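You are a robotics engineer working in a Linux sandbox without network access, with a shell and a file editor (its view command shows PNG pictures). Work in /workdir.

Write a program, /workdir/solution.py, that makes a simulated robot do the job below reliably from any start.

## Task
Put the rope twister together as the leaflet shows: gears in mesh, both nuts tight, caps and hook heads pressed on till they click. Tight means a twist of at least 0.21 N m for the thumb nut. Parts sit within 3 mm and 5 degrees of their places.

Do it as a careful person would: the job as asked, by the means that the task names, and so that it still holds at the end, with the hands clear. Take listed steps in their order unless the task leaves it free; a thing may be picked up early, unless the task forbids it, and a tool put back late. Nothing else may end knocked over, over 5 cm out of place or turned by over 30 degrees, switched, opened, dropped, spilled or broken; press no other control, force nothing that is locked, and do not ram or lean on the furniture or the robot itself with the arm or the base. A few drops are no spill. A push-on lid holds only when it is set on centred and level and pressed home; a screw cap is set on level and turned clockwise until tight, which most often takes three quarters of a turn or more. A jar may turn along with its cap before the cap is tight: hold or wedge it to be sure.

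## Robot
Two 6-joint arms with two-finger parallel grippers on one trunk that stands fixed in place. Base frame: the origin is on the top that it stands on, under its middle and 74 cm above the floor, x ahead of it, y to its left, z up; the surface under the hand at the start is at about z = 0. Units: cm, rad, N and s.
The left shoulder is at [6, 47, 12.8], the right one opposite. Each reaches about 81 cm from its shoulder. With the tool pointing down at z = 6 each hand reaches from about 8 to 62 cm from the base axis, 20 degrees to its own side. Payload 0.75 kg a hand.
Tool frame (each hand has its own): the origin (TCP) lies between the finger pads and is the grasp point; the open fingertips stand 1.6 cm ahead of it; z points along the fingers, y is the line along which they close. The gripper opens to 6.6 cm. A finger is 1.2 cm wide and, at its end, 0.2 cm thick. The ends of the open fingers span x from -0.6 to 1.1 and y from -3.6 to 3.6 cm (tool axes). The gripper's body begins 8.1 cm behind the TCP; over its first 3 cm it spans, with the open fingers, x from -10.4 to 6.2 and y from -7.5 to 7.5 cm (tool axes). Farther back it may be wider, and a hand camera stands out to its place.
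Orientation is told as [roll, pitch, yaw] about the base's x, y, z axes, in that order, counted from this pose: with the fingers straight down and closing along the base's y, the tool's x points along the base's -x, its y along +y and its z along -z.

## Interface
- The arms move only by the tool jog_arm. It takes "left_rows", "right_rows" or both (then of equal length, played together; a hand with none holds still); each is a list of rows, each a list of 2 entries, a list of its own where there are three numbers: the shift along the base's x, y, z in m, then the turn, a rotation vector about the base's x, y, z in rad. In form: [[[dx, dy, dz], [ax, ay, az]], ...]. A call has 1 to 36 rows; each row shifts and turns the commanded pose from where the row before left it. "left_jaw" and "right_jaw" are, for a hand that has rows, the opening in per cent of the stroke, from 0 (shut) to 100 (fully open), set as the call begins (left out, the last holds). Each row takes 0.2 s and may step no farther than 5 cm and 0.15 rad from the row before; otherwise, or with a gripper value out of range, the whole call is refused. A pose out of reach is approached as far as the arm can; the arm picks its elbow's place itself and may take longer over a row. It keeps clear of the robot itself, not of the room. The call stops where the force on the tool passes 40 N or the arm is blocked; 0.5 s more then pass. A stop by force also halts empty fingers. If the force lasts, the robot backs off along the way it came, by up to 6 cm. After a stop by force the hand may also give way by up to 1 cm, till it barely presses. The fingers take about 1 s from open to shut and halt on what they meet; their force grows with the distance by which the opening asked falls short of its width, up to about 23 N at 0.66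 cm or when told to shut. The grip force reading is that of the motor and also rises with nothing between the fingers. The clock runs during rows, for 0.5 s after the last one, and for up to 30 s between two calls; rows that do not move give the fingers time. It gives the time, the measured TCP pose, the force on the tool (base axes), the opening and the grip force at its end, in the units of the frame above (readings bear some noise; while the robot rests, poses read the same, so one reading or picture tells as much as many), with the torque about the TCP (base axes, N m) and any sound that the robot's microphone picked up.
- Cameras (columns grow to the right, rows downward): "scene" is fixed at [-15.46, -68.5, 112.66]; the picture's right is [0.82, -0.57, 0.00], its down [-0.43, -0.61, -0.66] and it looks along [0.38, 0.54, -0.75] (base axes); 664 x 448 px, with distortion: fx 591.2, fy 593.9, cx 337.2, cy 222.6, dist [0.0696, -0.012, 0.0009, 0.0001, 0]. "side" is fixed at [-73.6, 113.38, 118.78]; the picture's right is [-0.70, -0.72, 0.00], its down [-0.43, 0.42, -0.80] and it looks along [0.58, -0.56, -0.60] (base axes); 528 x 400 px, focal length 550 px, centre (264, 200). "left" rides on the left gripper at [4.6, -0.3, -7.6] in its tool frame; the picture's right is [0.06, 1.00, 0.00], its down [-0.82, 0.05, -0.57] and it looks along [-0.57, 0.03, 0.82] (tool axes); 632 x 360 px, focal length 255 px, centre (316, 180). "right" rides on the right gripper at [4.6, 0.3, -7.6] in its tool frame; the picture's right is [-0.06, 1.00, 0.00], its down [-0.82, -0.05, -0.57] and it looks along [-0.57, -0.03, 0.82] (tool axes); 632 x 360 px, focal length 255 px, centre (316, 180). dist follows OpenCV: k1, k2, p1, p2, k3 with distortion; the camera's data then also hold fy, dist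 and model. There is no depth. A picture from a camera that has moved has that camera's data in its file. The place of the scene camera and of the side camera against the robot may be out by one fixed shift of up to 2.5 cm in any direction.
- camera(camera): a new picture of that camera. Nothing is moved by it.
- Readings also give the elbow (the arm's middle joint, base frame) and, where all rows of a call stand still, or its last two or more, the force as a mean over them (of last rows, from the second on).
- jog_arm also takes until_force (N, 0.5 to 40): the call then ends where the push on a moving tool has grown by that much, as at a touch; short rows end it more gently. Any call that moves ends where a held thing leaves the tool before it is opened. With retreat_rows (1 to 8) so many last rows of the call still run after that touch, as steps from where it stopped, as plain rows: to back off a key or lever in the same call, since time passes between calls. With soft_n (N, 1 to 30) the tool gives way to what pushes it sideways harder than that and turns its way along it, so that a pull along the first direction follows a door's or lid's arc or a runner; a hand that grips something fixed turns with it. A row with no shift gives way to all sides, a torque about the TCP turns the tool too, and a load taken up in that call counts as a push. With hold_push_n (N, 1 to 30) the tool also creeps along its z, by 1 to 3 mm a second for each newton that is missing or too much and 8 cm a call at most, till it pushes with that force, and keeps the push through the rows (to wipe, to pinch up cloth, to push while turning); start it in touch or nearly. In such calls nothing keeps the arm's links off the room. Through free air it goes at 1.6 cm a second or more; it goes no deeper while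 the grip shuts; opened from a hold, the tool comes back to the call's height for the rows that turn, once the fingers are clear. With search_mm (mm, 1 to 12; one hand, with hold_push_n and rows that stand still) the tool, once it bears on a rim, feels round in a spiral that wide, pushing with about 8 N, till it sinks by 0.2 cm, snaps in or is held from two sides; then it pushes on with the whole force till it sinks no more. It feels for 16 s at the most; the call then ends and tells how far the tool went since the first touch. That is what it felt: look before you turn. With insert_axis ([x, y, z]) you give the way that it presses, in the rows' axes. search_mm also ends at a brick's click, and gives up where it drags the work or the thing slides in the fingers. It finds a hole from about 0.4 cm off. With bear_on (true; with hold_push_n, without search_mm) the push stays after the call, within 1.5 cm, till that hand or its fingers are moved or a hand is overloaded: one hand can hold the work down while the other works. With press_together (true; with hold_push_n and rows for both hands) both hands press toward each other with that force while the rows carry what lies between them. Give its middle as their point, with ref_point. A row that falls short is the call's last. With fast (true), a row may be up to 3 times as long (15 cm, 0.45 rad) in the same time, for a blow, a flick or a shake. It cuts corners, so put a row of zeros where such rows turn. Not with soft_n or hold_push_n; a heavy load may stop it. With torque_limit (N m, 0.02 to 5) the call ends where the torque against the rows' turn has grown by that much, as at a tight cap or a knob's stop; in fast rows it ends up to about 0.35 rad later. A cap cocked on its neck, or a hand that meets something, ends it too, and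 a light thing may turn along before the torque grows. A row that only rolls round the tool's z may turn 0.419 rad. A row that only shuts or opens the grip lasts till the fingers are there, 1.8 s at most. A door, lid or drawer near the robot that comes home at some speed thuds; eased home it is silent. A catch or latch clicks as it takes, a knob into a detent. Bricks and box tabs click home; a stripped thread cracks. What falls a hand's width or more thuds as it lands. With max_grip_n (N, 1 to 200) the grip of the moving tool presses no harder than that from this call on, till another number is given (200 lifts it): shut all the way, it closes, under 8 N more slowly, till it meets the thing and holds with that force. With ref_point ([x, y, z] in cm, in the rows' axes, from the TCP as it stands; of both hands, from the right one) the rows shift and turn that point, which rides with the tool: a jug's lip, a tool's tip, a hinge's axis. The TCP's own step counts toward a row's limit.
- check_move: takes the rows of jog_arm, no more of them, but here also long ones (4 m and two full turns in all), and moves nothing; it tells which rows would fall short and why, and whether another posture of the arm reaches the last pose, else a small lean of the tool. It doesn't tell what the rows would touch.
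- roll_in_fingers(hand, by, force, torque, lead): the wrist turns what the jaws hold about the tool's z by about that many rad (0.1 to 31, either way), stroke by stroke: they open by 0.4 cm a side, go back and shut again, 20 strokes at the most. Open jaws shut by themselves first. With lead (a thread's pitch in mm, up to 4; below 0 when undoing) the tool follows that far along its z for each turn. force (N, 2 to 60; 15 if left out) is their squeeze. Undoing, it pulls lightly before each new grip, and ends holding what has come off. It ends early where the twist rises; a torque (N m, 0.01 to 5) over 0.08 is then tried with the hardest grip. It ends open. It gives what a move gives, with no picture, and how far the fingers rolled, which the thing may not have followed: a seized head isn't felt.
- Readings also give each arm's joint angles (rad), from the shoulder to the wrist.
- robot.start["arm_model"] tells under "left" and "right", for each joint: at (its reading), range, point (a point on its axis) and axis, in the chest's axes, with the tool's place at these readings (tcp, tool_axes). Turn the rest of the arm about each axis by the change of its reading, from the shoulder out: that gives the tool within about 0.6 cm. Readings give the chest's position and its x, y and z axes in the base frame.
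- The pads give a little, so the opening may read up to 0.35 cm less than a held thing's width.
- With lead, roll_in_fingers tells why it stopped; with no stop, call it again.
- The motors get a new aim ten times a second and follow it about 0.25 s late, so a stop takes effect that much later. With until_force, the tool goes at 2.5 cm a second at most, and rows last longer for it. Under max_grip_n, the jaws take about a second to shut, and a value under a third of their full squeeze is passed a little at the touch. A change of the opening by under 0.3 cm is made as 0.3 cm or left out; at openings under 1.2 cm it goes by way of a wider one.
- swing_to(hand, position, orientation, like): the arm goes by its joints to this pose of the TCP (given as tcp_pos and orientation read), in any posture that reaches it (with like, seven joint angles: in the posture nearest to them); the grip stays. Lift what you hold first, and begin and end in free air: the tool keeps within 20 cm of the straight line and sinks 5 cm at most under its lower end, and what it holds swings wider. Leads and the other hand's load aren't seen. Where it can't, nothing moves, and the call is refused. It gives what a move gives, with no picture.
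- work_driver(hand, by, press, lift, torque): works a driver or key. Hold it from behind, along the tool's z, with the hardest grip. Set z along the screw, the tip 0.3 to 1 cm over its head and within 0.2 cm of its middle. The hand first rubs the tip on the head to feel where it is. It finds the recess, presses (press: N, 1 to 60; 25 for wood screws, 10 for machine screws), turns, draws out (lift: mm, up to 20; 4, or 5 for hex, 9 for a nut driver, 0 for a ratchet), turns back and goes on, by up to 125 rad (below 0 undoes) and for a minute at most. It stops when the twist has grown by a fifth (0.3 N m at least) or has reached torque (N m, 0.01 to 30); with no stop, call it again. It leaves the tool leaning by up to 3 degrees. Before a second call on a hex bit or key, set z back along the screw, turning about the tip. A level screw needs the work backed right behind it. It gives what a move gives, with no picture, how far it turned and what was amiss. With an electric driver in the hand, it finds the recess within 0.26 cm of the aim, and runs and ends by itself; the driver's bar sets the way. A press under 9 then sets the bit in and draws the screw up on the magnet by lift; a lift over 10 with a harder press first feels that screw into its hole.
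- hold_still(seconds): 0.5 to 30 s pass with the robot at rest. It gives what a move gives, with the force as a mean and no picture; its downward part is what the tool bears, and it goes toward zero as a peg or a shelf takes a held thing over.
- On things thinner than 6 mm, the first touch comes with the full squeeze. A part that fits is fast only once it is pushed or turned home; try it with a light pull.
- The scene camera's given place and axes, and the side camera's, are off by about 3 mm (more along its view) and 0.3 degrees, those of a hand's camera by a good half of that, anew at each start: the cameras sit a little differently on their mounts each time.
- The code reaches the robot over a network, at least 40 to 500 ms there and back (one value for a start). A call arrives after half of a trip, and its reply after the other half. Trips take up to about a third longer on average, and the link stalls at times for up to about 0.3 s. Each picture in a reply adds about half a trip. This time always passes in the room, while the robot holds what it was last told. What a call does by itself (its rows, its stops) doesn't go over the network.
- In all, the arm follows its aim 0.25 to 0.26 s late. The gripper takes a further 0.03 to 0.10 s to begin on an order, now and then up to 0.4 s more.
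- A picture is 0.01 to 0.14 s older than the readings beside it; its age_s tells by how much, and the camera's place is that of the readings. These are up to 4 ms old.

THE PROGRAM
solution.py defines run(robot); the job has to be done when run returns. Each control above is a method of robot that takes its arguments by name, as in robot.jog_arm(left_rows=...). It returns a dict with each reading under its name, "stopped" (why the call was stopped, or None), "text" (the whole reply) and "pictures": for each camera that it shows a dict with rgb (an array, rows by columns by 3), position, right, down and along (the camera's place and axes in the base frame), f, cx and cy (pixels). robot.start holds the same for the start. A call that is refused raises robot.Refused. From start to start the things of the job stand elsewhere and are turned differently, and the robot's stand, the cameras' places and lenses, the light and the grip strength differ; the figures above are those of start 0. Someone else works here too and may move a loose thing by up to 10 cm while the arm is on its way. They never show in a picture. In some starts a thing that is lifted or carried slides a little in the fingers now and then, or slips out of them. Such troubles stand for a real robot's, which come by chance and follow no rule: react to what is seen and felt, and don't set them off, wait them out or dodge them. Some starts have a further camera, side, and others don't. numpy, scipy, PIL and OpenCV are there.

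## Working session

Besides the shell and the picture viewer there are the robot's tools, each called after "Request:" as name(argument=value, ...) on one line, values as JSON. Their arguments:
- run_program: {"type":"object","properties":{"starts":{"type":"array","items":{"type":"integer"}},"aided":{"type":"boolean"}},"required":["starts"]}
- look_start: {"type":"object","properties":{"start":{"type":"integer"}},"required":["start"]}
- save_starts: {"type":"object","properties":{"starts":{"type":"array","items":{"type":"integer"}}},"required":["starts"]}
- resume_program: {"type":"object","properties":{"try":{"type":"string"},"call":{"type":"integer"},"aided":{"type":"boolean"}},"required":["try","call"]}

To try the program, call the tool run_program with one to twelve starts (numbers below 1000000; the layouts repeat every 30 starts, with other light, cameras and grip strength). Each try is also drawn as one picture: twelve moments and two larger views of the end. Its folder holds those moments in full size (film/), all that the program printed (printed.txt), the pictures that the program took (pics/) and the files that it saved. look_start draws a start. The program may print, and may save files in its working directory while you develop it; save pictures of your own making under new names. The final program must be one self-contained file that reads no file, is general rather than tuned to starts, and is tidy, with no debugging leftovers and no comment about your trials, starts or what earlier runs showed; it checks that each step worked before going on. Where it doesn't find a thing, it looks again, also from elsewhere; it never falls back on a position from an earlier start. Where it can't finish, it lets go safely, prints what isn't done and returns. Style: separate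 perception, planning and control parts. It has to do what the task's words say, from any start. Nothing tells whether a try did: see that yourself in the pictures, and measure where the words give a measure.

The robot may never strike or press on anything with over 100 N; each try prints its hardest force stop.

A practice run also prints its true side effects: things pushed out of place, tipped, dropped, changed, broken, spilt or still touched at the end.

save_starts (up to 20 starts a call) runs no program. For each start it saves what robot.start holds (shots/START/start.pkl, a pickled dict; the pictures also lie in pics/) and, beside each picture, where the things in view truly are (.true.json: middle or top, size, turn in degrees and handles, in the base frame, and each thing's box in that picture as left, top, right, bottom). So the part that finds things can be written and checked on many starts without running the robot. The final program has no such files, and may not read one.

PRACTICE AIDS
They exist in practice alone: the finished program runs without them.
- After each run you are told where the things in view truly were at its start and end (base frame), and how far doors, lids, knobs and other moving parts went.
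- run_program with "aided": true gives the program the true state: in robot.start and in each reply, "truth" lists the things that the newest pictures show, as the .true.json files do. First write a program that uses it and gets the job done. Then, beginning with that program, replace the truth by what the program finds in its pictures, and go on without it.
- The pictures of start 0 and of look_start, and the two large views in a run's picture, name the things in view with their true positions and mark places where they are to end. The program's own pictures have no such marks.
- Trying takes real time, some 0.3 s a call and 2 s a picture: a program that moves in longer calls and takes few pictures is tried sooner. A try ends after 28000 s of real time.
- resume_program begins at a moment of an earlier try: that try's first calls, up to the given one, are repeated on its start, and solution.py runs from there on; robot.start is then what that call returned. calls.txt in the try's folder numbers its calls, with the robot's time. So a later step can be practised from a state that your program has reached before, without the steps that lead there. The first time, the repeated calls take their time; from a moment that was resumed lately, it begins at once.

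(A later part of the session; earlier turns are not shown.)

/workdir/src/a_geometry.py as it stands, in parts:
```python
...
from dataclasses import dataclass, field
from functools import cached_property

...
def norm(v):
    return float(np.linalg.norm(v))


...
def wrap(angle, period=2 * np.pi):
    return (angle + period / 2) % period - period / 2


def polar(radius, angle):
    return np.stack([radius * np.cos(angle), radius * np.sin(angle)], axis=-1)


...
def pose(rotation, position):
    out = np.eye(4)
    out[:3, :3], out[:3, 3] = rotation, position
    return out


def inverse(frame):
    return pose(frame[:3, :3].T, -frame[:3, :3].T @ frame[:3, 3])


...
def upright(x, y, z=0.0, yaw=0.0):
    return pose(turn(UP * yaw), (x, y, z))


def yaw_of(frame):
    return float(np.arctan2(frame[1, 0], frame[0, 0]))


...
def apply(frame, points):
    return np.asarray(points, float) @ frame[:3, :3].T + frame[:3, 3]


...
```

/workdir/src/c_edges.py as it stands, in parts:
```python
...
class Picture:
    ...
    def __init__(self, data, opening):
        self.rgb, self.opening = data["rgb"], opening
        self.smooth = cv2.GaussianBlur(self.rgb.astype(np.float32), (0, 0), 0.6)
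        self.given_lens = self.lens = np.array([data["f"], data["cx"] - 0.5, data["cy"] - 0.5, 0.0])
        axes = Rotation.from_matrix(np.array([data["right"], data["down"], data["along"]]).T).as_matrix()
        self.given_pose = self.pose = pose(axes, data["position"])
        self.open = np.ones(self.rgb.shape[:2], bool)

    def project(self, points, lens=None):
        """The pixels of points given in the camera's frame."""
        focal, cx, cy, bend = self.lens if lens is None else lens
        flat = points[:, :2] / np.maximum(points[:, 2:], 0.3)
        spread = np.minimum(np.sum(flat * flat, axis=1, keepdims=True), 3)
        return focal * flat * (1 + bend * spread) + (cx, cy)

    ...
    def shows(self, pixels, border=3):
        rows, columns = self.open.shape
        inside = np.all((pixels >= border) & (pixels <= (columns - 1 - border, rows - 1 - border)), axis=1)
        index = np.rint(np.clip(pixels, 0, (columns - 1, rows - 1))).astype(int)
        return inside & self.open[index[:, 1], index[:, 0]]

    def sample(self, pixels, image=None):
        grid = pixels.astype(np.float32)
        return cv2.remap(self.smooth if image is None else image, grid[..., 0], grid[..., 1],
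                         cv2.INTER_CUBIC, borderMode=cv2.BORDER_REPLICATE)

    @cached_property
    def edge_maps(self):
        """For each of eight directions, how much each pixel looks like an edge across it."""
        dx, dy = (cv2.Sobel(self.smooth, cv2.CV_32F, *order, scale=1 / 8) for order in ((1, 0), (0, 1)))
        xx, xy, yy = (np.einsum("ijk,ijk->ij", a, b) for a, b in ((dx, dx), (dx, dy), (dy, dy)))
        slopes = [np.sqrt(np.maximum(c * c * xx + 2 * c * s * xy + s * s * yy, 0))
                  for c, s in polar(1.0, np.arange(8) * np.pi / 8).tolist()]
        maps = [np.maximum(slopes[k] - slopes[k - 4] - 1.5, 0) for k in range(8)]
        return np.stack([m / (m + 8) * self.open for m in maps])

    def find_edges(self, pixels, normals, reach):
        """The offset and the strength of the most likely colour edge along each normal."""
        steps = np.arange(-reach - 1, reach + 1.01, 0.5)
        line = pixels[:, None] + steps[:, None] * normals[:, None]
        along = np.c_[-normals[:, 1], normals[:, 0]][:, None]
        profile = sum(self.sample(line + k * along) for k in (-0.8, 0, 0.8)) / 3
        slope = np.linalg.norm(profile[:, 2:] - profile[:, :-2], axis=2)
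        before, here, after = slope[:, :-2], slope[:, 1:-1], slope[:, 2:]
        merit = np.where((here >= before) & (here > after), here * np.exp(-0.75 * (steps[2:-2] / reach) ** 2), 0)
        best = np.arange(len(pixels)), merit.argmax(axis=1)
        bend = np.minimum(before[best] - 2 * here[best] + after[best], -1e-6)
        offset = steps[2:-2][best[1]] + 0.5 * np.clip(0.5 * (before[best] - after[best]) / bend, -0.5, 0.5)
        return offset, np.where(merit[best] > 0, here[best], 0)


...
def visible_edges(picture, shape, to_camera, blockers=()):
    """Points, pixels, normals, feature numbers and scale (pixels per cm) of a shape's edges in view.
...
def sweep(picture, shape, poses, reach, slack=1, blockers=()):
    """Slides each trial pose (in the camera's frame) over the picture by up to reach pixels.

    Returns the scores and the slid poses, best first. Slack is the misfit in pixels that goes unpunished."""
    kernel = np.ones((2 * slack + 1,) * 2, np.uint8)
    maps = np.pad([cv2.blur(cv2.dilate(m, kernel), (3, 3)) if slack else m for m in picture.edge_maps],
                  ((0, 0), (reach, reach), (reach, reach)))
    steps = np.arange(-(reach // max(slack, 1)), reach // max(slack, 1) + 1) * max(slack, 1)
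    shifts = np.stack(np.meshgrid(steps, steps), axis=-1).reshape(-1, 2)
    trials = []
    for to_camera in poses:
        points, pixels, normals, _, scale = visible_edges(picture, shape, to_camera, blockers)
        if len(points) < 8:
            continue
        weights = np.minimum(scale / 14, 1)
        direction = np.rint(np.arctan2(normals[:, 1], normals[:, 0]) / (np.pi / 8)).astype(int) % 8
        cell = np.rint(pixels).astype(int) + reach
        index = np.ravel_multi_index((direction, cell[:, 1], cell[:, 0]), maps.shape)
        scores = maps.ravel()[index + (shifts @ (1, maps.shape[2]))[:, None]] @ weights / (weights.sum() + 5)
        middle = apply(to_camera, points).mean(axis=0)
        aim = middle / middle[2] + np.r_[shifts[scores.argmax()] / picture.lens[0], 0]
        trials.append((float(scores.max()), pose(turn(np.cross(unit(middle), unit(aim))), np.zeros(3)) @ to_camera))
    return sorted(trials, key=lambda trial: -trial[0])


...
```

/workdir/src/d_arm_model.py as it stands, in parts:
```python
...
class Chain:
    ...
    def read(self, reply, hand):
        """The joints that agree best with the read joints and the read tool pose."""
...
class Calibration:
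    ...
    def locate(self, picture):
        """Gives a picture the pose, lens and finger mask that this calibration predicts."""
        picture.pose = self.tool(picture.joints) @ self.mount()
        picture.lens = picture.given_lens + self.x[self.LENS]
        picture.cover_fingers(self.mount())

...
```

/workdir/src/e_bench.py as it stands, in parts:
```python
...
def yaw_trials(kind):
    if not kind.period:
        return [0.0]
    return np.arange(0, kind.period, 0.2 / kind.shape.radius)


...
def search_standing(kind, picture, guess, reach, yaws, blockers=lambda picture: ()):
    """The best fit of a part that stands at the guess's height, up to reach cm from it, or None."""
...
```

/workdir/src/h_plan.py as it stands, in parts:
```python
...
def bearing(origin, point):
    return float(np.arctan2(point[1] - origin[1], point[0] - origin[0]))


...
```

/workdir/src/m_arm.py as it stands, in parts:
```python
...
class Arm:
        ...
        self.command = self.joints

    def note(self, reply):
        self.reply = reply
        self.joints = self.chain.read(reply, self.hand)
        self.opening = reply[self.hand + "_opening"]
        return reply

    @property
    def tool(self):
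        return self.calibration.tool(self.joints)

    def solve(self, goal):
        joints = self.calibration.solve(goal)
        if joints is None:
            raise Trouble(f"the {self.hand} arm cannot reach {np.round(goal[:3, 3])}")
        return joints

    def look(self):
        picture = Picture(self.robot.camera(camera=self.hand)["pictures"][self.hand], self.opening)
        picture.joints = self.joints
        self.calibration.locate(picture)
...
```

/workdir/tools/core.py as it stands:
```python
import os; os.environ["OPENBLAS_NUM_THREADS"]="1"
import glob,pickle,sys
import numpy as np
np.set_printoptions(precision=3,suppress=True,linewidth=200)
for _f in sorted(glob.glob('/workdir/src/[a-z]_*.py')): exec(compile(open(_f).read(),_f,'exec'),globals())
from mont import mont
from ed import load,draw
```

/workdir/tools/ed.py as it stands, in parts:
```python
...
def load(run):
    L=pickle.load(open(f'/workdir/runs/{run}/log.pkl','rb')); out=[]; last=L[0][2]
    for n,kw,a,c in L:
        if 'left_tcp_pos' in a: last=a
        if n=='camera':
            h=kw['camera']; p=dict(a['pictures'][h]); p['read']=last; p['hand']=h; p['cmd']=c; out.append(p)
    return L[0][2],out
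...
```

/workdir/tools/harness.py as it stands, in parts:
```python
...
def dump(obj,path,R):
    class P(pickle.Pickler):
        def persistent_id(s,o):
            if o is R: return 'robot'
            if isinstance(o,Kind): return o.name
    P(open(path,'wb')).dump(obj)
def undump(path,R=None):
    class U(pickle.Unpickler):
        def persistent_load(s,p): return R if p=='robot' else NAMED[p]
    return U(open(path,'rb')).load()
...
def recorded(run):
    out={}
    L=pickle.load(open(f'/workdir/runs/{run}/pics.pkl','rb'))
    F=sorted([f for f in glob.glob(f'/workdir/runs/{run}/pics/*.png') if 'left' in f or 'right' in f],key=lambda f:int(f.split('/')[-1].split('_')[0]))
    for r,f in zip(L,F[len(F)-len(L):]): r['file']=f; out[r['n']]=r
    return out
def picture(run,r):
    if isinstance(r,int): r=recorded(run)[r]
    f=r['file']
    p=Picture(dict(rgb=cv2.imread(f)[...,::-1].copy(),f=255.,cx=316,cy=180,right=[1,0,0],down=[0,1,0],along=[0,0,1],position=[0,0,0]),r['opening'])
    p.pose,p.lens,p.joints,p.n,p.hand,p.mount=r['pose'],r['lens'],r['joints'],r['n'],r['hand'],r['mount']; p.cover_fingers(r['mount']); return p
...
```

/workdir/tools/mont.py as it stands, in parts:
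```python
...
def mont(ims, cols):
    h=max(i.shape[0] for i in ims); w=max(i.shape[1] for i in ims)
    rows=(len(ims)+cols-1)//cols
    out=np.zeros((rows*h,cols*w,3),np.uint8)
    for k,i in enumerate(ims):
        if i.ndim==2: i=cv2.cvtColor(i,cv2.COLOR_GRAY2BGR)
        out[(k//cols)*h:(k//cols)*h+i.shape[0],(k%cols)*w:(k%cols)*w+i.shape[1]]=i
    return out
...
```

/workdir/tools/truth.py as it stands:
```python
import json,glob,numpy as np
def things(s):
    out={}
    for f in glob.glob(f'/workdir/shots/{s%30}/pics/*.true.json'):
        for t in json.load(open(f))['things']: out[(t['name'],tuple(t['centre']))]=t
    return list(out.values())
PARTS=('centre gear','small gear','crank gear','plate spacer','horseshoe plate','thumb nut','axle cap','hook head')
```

View /workdir/tmp/m.png

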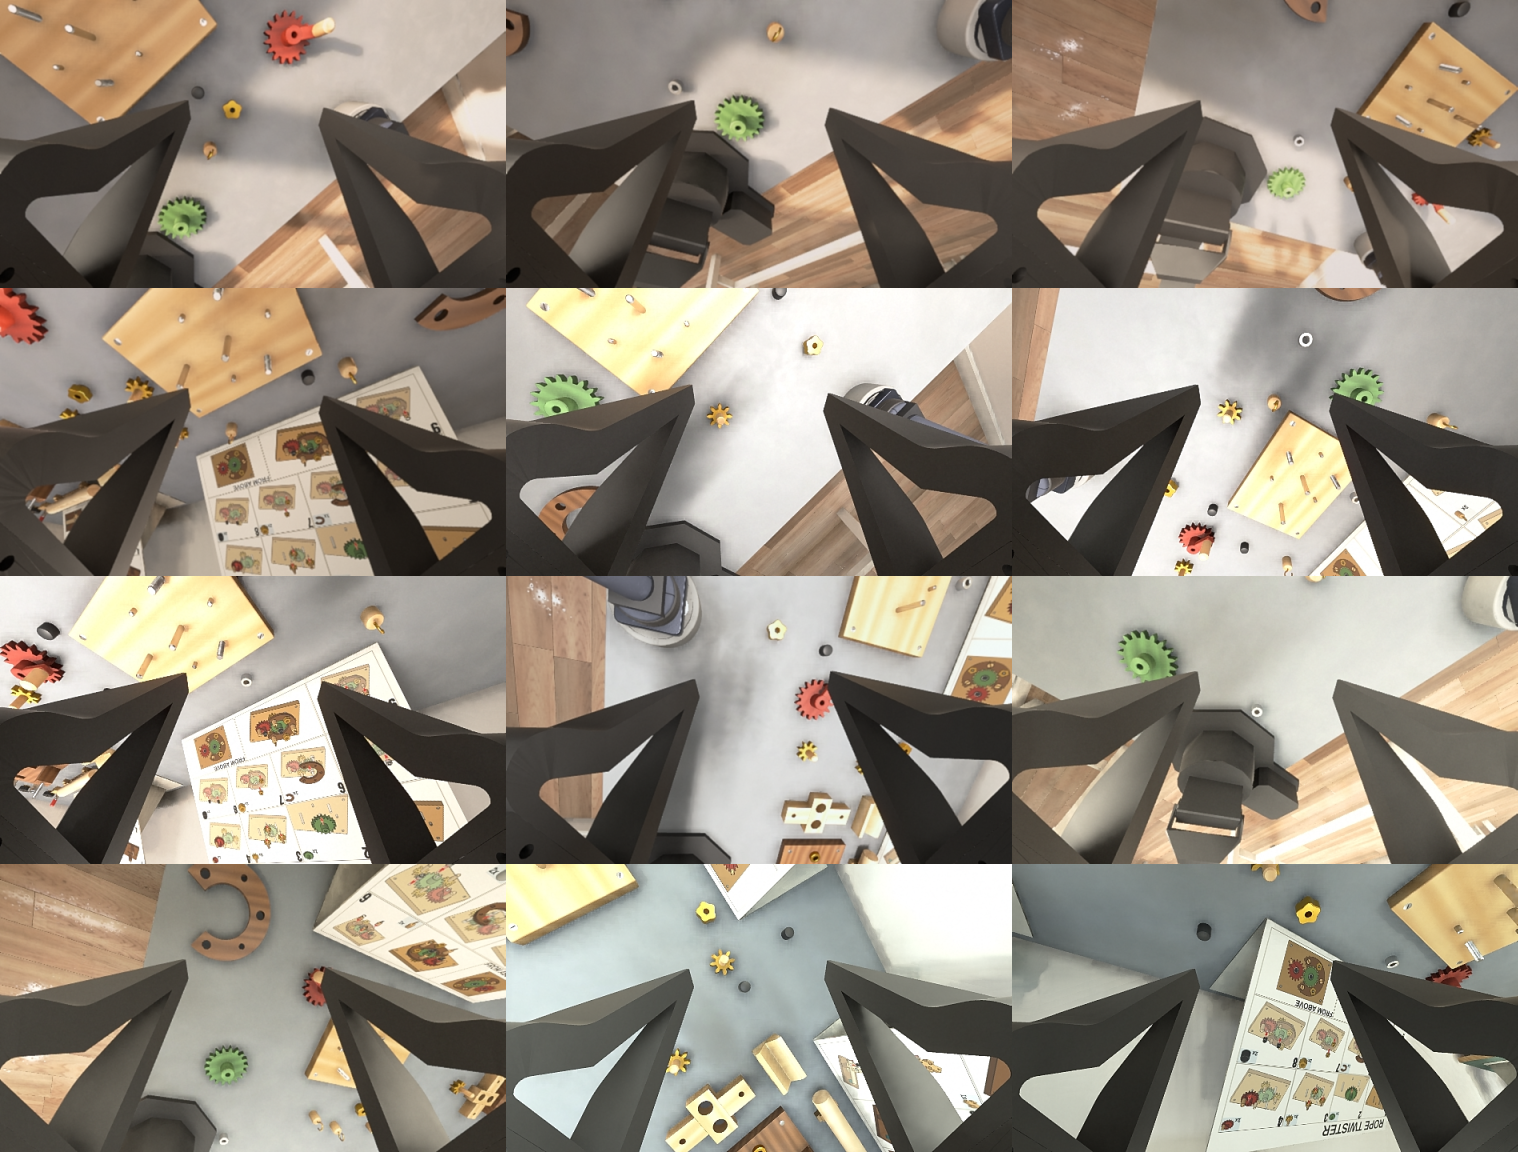

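```bash
cd /workdir/tools; cat > det0.py <<'E'
from harness import *
from truth import things,PARTS
CELL=.25; CORNER=np.array([-4.,-28.]); SIZE=(288,344)
XY=CORNER+CELL*np.stack(np.meshgrid(np.arange(SIZE[0]),np.arange(SIZE[1]),indexing='ij'),-1)
def survey(s):
    run=f'021_start{s}'; r=recorded(run); P=[picture(run,r[k]) for k in sorted(r)]
    return [p for p in P if p.opening>6][1:]
def look(p):
    G=np.c_[XY.reshape(-1,2),np.full(XY[...,0].size,.6)]
    c=apply(inverse(p.pose),G); px=p.project(c); ray=p.pose[:3,3]-G; d=np.linalg.norm(ray,axis=1)
    w=(p.shows(px)&(c[:,2]>3))*np.clip((ray[:,2]/d-.5)/.3,0,1)*np.minimum(28/d,1)**3
    log=np.log(p.smooth+15); L=log.mean(2); ch=log-L[...,None]
    px=px.reshape(*SIZE,2); w=w.reshape(SIZE)
    chroma=p.sample(px,ch); 
    if w.sum()<100: return 0*w,0*w
    cast=np.median(chroma[(w>.2)] if (w>.2).sum()>50 else chroma[w>0],axis=0)
    L8=np.clip((L-2.7)*87,0,255).astype(np.uint8); con=np.abs(L8.astype(np.float32)-cv2.medianBlur(L8,51))/87
    con=cv2.morphologyEx(con,cv2.MORPH_CLOSE,np.ones((5,5)))
    odd=np.maximum((np.linalg.norm(chroma-cast,axis=2)-.05)/.1,(p.sample(px,con)-.05)/.12)
    return np.clip(odd,0,1),w
if __name__=='__main__':
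  ims=[]
  for s in (1,2,3,11,14,28):
    P=survey(s); t=time.time(); S=[look(p) for p in P]; m=sum(o*w for o,w in S)/(sum(w for o,w in S)+.02); print(time.time()-t)
    ims.append(cv2.resize((m*255).astype(np.uint8)[::-1,::-1],None,fx=1.45,fy=1.45))
  cv2.imwrite('/workdir/tmp/m.png',mont(ims,3))
E
python3 det0.py
```

```text
1.1068532466888428
0.9810187816619873
0.962238073348999
0.9560098648071289
1.4128553867340088
0.9482409954071045
```

View /workdir/tmp/m.png

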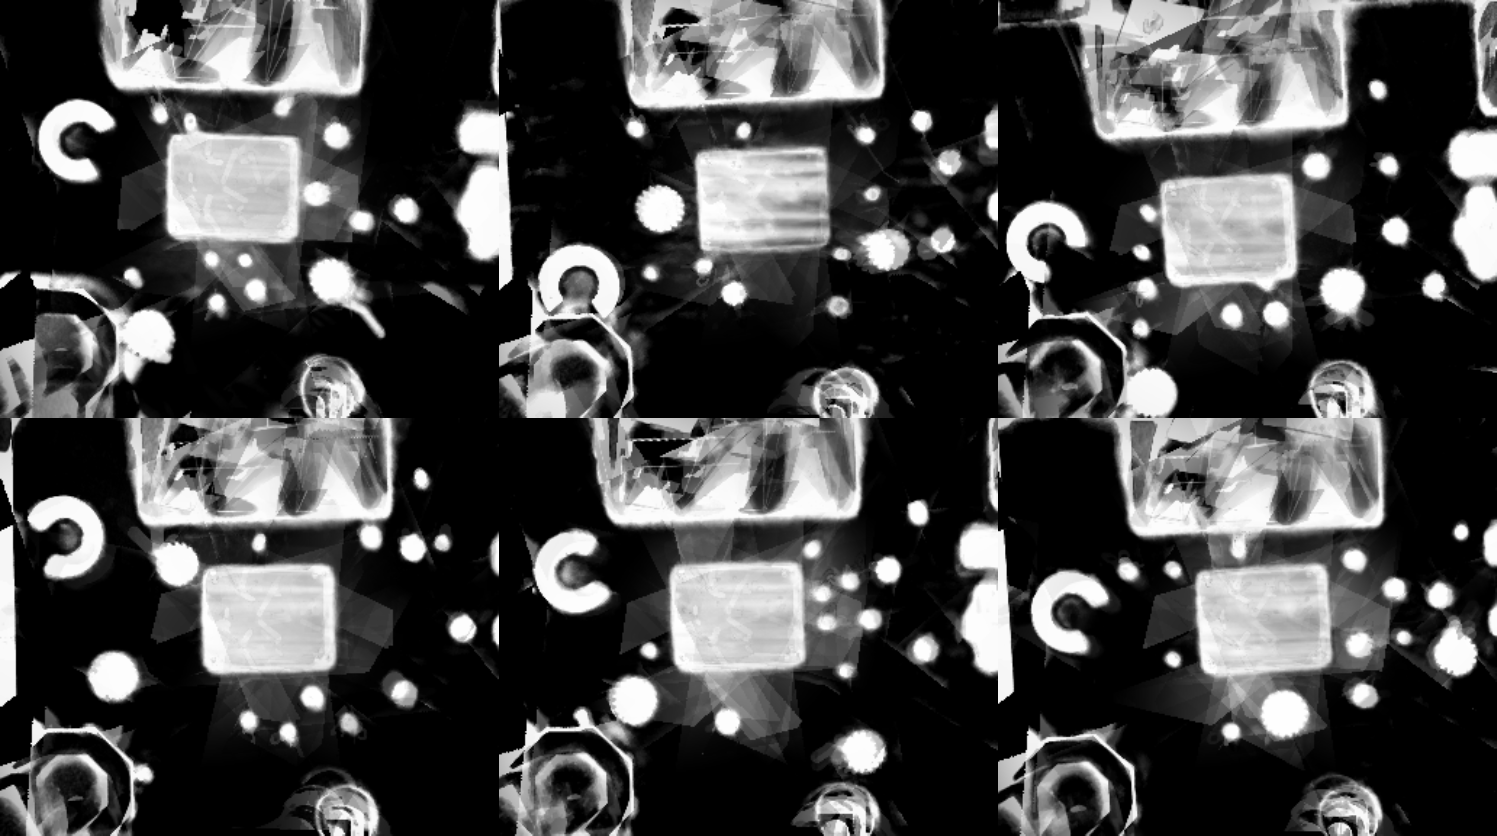

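```bash
cd /workdir; python3 - <<'E'
s=open('src/a_geometry.py').read()
s=s.replace('from functools import cached_property','from functools import lru_cache')
open('src/a_geometry.py','w').write(s)
s=open('src/c_edges.py').read()
s=s.replace('''        self.smooth = cv2.GaussianBlur(self.rgb.astype(np.float32), (0, 0), 0.6)
''','')
s=s.replace('''    def project(self, points, lens=None):''','''    @property
    @lru_cache(maxsize=4)
    def smooth(self):
        return cv2.GaussianBlur(self.rgb.astype(np.float32), (0, 0), 0.6)

    def project(self, points, lens=None):''')
a=s.index('    @cached_property'); b=s.index('    def find_edges')
s=s[:a]+'''    def edge_maps(self, corner, size):
        """For each of eight directions, how much each pixel of a window looks like an edge across it."""
        def window(image):
            shift = np.array([[1, 0, -corner[0]], [0, 1, -corner[1]]], float)
            return cv2.warpAffine(image, shift, [int(n) for n in size], flags=cv2.INTER_NEAREST)
        shown = cv2.erode(window(self.open.astype(np.uint8)), np.ones((3, 3), np.uint8))
        dx, dy = (cv2.Sobel(window(self.smooth), cv2.CV_32F, *order, scale=1 / 8) for order in ((1, 0), (0, 1)))
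        xx, xy, yy = (np.einsum("ijk,ijk->ij", a, b) for a, b in ((dx, dx), (dx, dy), (dy, dy)))
        slopes = [np.sqrt(np.maximum(c * c * xx + 2 * c * s * xy + s * s * yy, 0))
                  for c, s in polar(1.0, np.arange(8) * np.pi / 8).tolist()]
        maps = [np.maximum(slopes[k] - slopes[k - 4] - 1.5, 0) for k in range(8)]
        return np.stack([m / (m + 8) * shown for m in maps])

'''+s[b:]
a=s.index('    kernel = np.ones((2 * slack'); b=s.index('        middle = apply(to_camera, points)')
s=s[:a]+'''    views = [(to_camera, *visible_edges(picture, shape, to_camera, blockers)) for to_camera in poses]
    views = [view for view in views if len(view[1]) >= 8]
    if not views:
        return []
    cells = np.rint(np.vstack([view[2] for view in views])).astype(int)
    corner = cells.min(axis=0) - reach - slack - 2
    maps = picture.edge_maps(corner, cells.max(axis=0) + reach + slack + 3 - corner)
    maps = np.array([cv2.blur(cv2.dilate(m, np.ones((2 * slack + 1,) * 2, np.uint8)), (3, 3)) for m in maps])
    steps = np.arange(-(reach // slack), reach // slack + 1) * slack
    shifts = np.stack(np.meshgrid(steps, steps), axis=-1).reshape(-1, 2)
    trials = []
    for to_camera, points, pixels, normals, _, scale in views:
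        weights = np.minimum(scale / 14, 1)
        direction = np.rint(np.arctan2(normals[:, 1], normals[:, 0]) / (np.pi / 8)).astype(int) % 8
        cell = np.rint(pixels).astype(int) - corner
        index = np.ravel_multi_index((direction, cell[:, 1], cell[:, 0]), maps.shape)
        scores = maps.ravel()[index + (shifts @ (1, maps.shape[2]))[:, None]] @ weights / (weights.sum() + 5)
'''+s[b:]
open('src/c_edges.py','w').write(s)
E
cd tools; cat > data.py <<'E'
from harness import *
from truth import things,PARTS
TK={'centre gear':CENTRE_GEAR,'small gear':SMALL_GEAR,'crank gear':CRANK_GEAR,'plate spacer':SPACER,'horseshoe plate':HORSESHOE,'thumb nut':NUT,'axle cap':CAP,'hook head':HOOK}
STARTS=(1,2,3,5,11,14,17,26,28)
def survey(s):
    run=f'021_start{s}'; r=recorded(run); P=[picture(run,r[k]) for k in sorted(r)]
    L,Q,B=undump(f'/workdir/runs/{run}/ck/75.pkl'); P=[p for p in P if p.opening>6]
    for p in P: (L if p.hand=='left' else Q).calibration.locate(p)
    return P,L,Q,B
def origin(t):
    a=np.radians(t['yaw']); off={'crank gear':-.35,'horseshoe plate':-.95}.get(t['name'],0)
    return upright(*(np.array(t['centre'][:2])+polar(off,a)),0,a)
E
cat > det1.py <<'E'
from data import *
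out=[]
for s in STARTS:
    P,L,Q,B=survey(s); T=[t for t in things(s) if t['name'] in PARTS]
    # frame offset from the small parts
    offs=[]
    for t in T:
        k=TK[t['name']]; X=origin(t)
        c=[]
        for p in P:
            ray=p.pose[:3,3]-X[:3,3]; d=norm(ray); ring=apply(X,np.c_[polar(k.shape.radius+1.5,np.arange(12)*np.pi/6),np.ones(12)])
            if p.shows(p.pixels(ring)).all() and ray[2]/d>.72 and d<42 and apply(inverse(p.pose),X[:3,3])[2]>5: c.append((d/(ray[2]/d),p))
        c=[p for _,p in sorted(c,key=lambda a:a[0])[:4]]
        for p in c:
            r=search_standing(k,p,X,3,[yaw_of(X)+a for a in(-.06,0,.06)] if k.period else [0],B.blockers)
            if r: out.append((s,t,p.n,r[0].support,r[1]))
pickle.dump(out,open('/workdir/tmp/inst.pkl','wb'))
for s in STARTS:
    o=[e for e in out if e[0]==s and e[3]>.55]
    A=np.array([origin(e[1])[:2,3] for e in o]); Bm=np.array([e[4][:2,3] for e in o])
    M,inl=cv2.estimateAffinePartial2D(A,Bm,ransacReprojThreshold=.3); e=np.linalg.norm(A@M[:,:2].T+M[:,2]-Bm,axis=1)
    print(s,len(o),'scale %.4f rot %.1f'%(norm(M[:,0]),np.degrees(np.arctan2(M[1,0],M[0,0]))),(M@[33,15,1]-[33,15]).round(2),'err',np.percentile(e,[50,90,100]))
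for n in TK:
    o=[e for e in out if e[1]['name']==n]; print(n,len(o),np.percentile([e[3] for e in o],[0,5,25,50,90]),'z',np.percentile([e[4][2,3] for e in o],[10,50,90]),'dyaw',np.percentile([np.degrees(wrap(yaw_of(e[4])-np.radians(e[1]['yaw']))) for e in o],[10,50,90]))
E
time python3 det1.py
```

```text
1 41 scale 1.0062 rot -1.6 [ 1.02 -0.05] err [0.1   0.316 0.396]
2 44 scale 1.0036 rot 2.7 [-1.28 -0.47] err [0.089 0.169 0.224]
3 39 scale 1.0032 rot 3.4 [-0.93  0.65] err [0.094 0.233 0.317]
5 40 scale 1.0026 rot 3.2 [-1.67  0.23] err [0.125 0.387 5.847]
11 42 scale 1.0021 rot 1.3 [-1.33 -1.11] err [0.099 0.161 1.911]
14 42 scale 1.0020 rot 2.0 [-0.87 -0.98] err [0.106 0.246 1.229]
17 40 scale 1.0033 rot -0.4 [0.5  0.76] err [0.099 0.177 0.254]
26 42 scale 1.0039 rot 1.1 [-0.83  1.67] err [0.124 0.2   1.539]
28 43 scale 1.0028 rot 3.6 [-1.45 -0.72] err [0.089 0.202 1.4  ]
centre gear 18 [0.628 0.83  0.897 0.929 0.96 ] z [-0.138  0.099  0.17 ] dyaw [-157.234  -57.949  103.152]
small gear 84 [0.517 0.604 0.87  0.923 0.971] z [-0.118 -0.052 -0.005] dyaw [-176.434  -45.342   92.249]
crank gear 10 [0.635 0.651 0.698 0.707 0.883] z [-0.093 -0.034  0.015] dyaw [-120.135   56.566   79.136]
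plate spacer 51 [0.677 0.788 0.896 0.944 0.978] z [-0.072 -0.024  0.014] dyaw [-1.388  0.248  1.872]
horseshoe plate 2 [0.399 0.41  0.453 0.506 0.593] z [-0.103 -0.028  0.048] dyaw [116.158 141.672 167.185]
thumb nut 58 [0.425 0.906 0.942 0.97  1.   ] z [-0.236 -0.106 -0.025] dyaw [-140.583    1.34   146.429]
axle cap 62 [0.726 0.84  0.93  0.966 0.984] z [-0.123 -0.063 -0.014] dyaw [-0.852  0.1    1.259]
hook head 92 [0.551 0.694 0.896 0.932 0.966] z [-0.085 -0.035  0.023] dyaw [-1.047  0.162  1.461]
real	0m13.237s
user	0m13.060s
sys	0m0.140s
```

```bash
cd /workdir/tools; cat > det2.py <<'E'
from data import *
inst=pickle.load(open('/workdir/tmp/inst.pkl','rb')); rows=[]
SM=(SMALL_GEAR,SPACER,NUT,CAP,HOOK)
def tone(p,k,T):
    a=np.arange(16)*np.pi/8; r=min(k.width/2,k.shape.radius)
    top=np.c_[polar(.72*r,a),np.full(16,k.shape.height)]
    toward=bearing(T[:3,3],p.pose[:3,3])-yaw_of(T)
    ring=np.c_[polar(k.shape.radius+1.2,a),np.zeros(16)]
    f=lambda X:np.median(np.log(p.sample(p.pixels(apply(T,X))[None])[0].clip(0,255)+15),axis=0)
    d=f(top)-f(ring); return d.mean(),d[0]-d[2]
for s in STARTS:
    P,L,Q,B=survey(s); P={p.n:p for p in P}
    for e in inst:
        if e[0]!=s or TK[e[1]['name']] not in SM or e[3]<.55: continue
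        p=P[e[2]]; k=TK[e[1]['name']]; sup=[]
        for j in SM:
            r=search_standing(j,p,upright(*e[4][:2,3]),1.,yaw_trials(j),B.blockers); sup.append(r[0].support if r else 0)
        rows.append((k.name,sup,tone(p,k,e[4])))
for k in SM:
    r=[x for x in rows if x[0]==k.name]; S=np.array([x[1] for x in r]); C=np.array([x[2] for x in r]); i=SM.index(k)
    print(k.name,len(r),'median',np.median(S,0).round(2),'worst margin',(S[:,[i]]-S).min(0).round(2),'light',np.percentile(C[:,0],[0,5,50,95,100]).round(2),'yellow',np.percentile(C[:,1],[0,5,50,95,100]).round(2))
E
time python3 det2.py
```

```text
small gear 82 median [0.93 0.57 0.63 0.61 0.6 ] worst margin [0.   0.18 0.15 0.14 0.08] light [0.05 0.08 0.19 0.3  0.32] yellow [0.05 0.13 0.31 0.44 0.46]
spacer 51 median [0.25 0.95 0.43 0.82 0.56] worst margin [ 0.37  0.    0.14 -0.06 -0.32] light [0.15 0.21 0.35 0.52 0.62] yellow [-0.06 -0.04  0.01  0.09  0.4 ]
thumb nut 57 median [0.32 0.47 0.97 0.53 0.5 ] worst margin [0.5  0.28 0.   0.2  0.3 ] light [-0.54 -0.42  0.01  0.3   0.33] yellow [-0.02  0.11  0.86  1.13  1.17]
axle cap 62 median [0.23 0.72 0.44 0.96 0.48] worst margin [ 0.25  0.02  0.19  0.   -0.29] light [-0.69 -0.65 -0.51 -0.38  0.23] yellow [-0.1  -0.01  0.02  0.07  0.38]
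hook head 92 median [0.33 0.62 0.51 0.64 0.93] worst margin [ 0.24 -0.03  0.16 -0.19  0.  ] light [-0.2  -0.01  0.17  0.27  0.31] yellow [-0.04  0.19  0.37  0.5   0.6 ]
real	0m41.462s
user	0m41.347s
sys	0m0.104s
```

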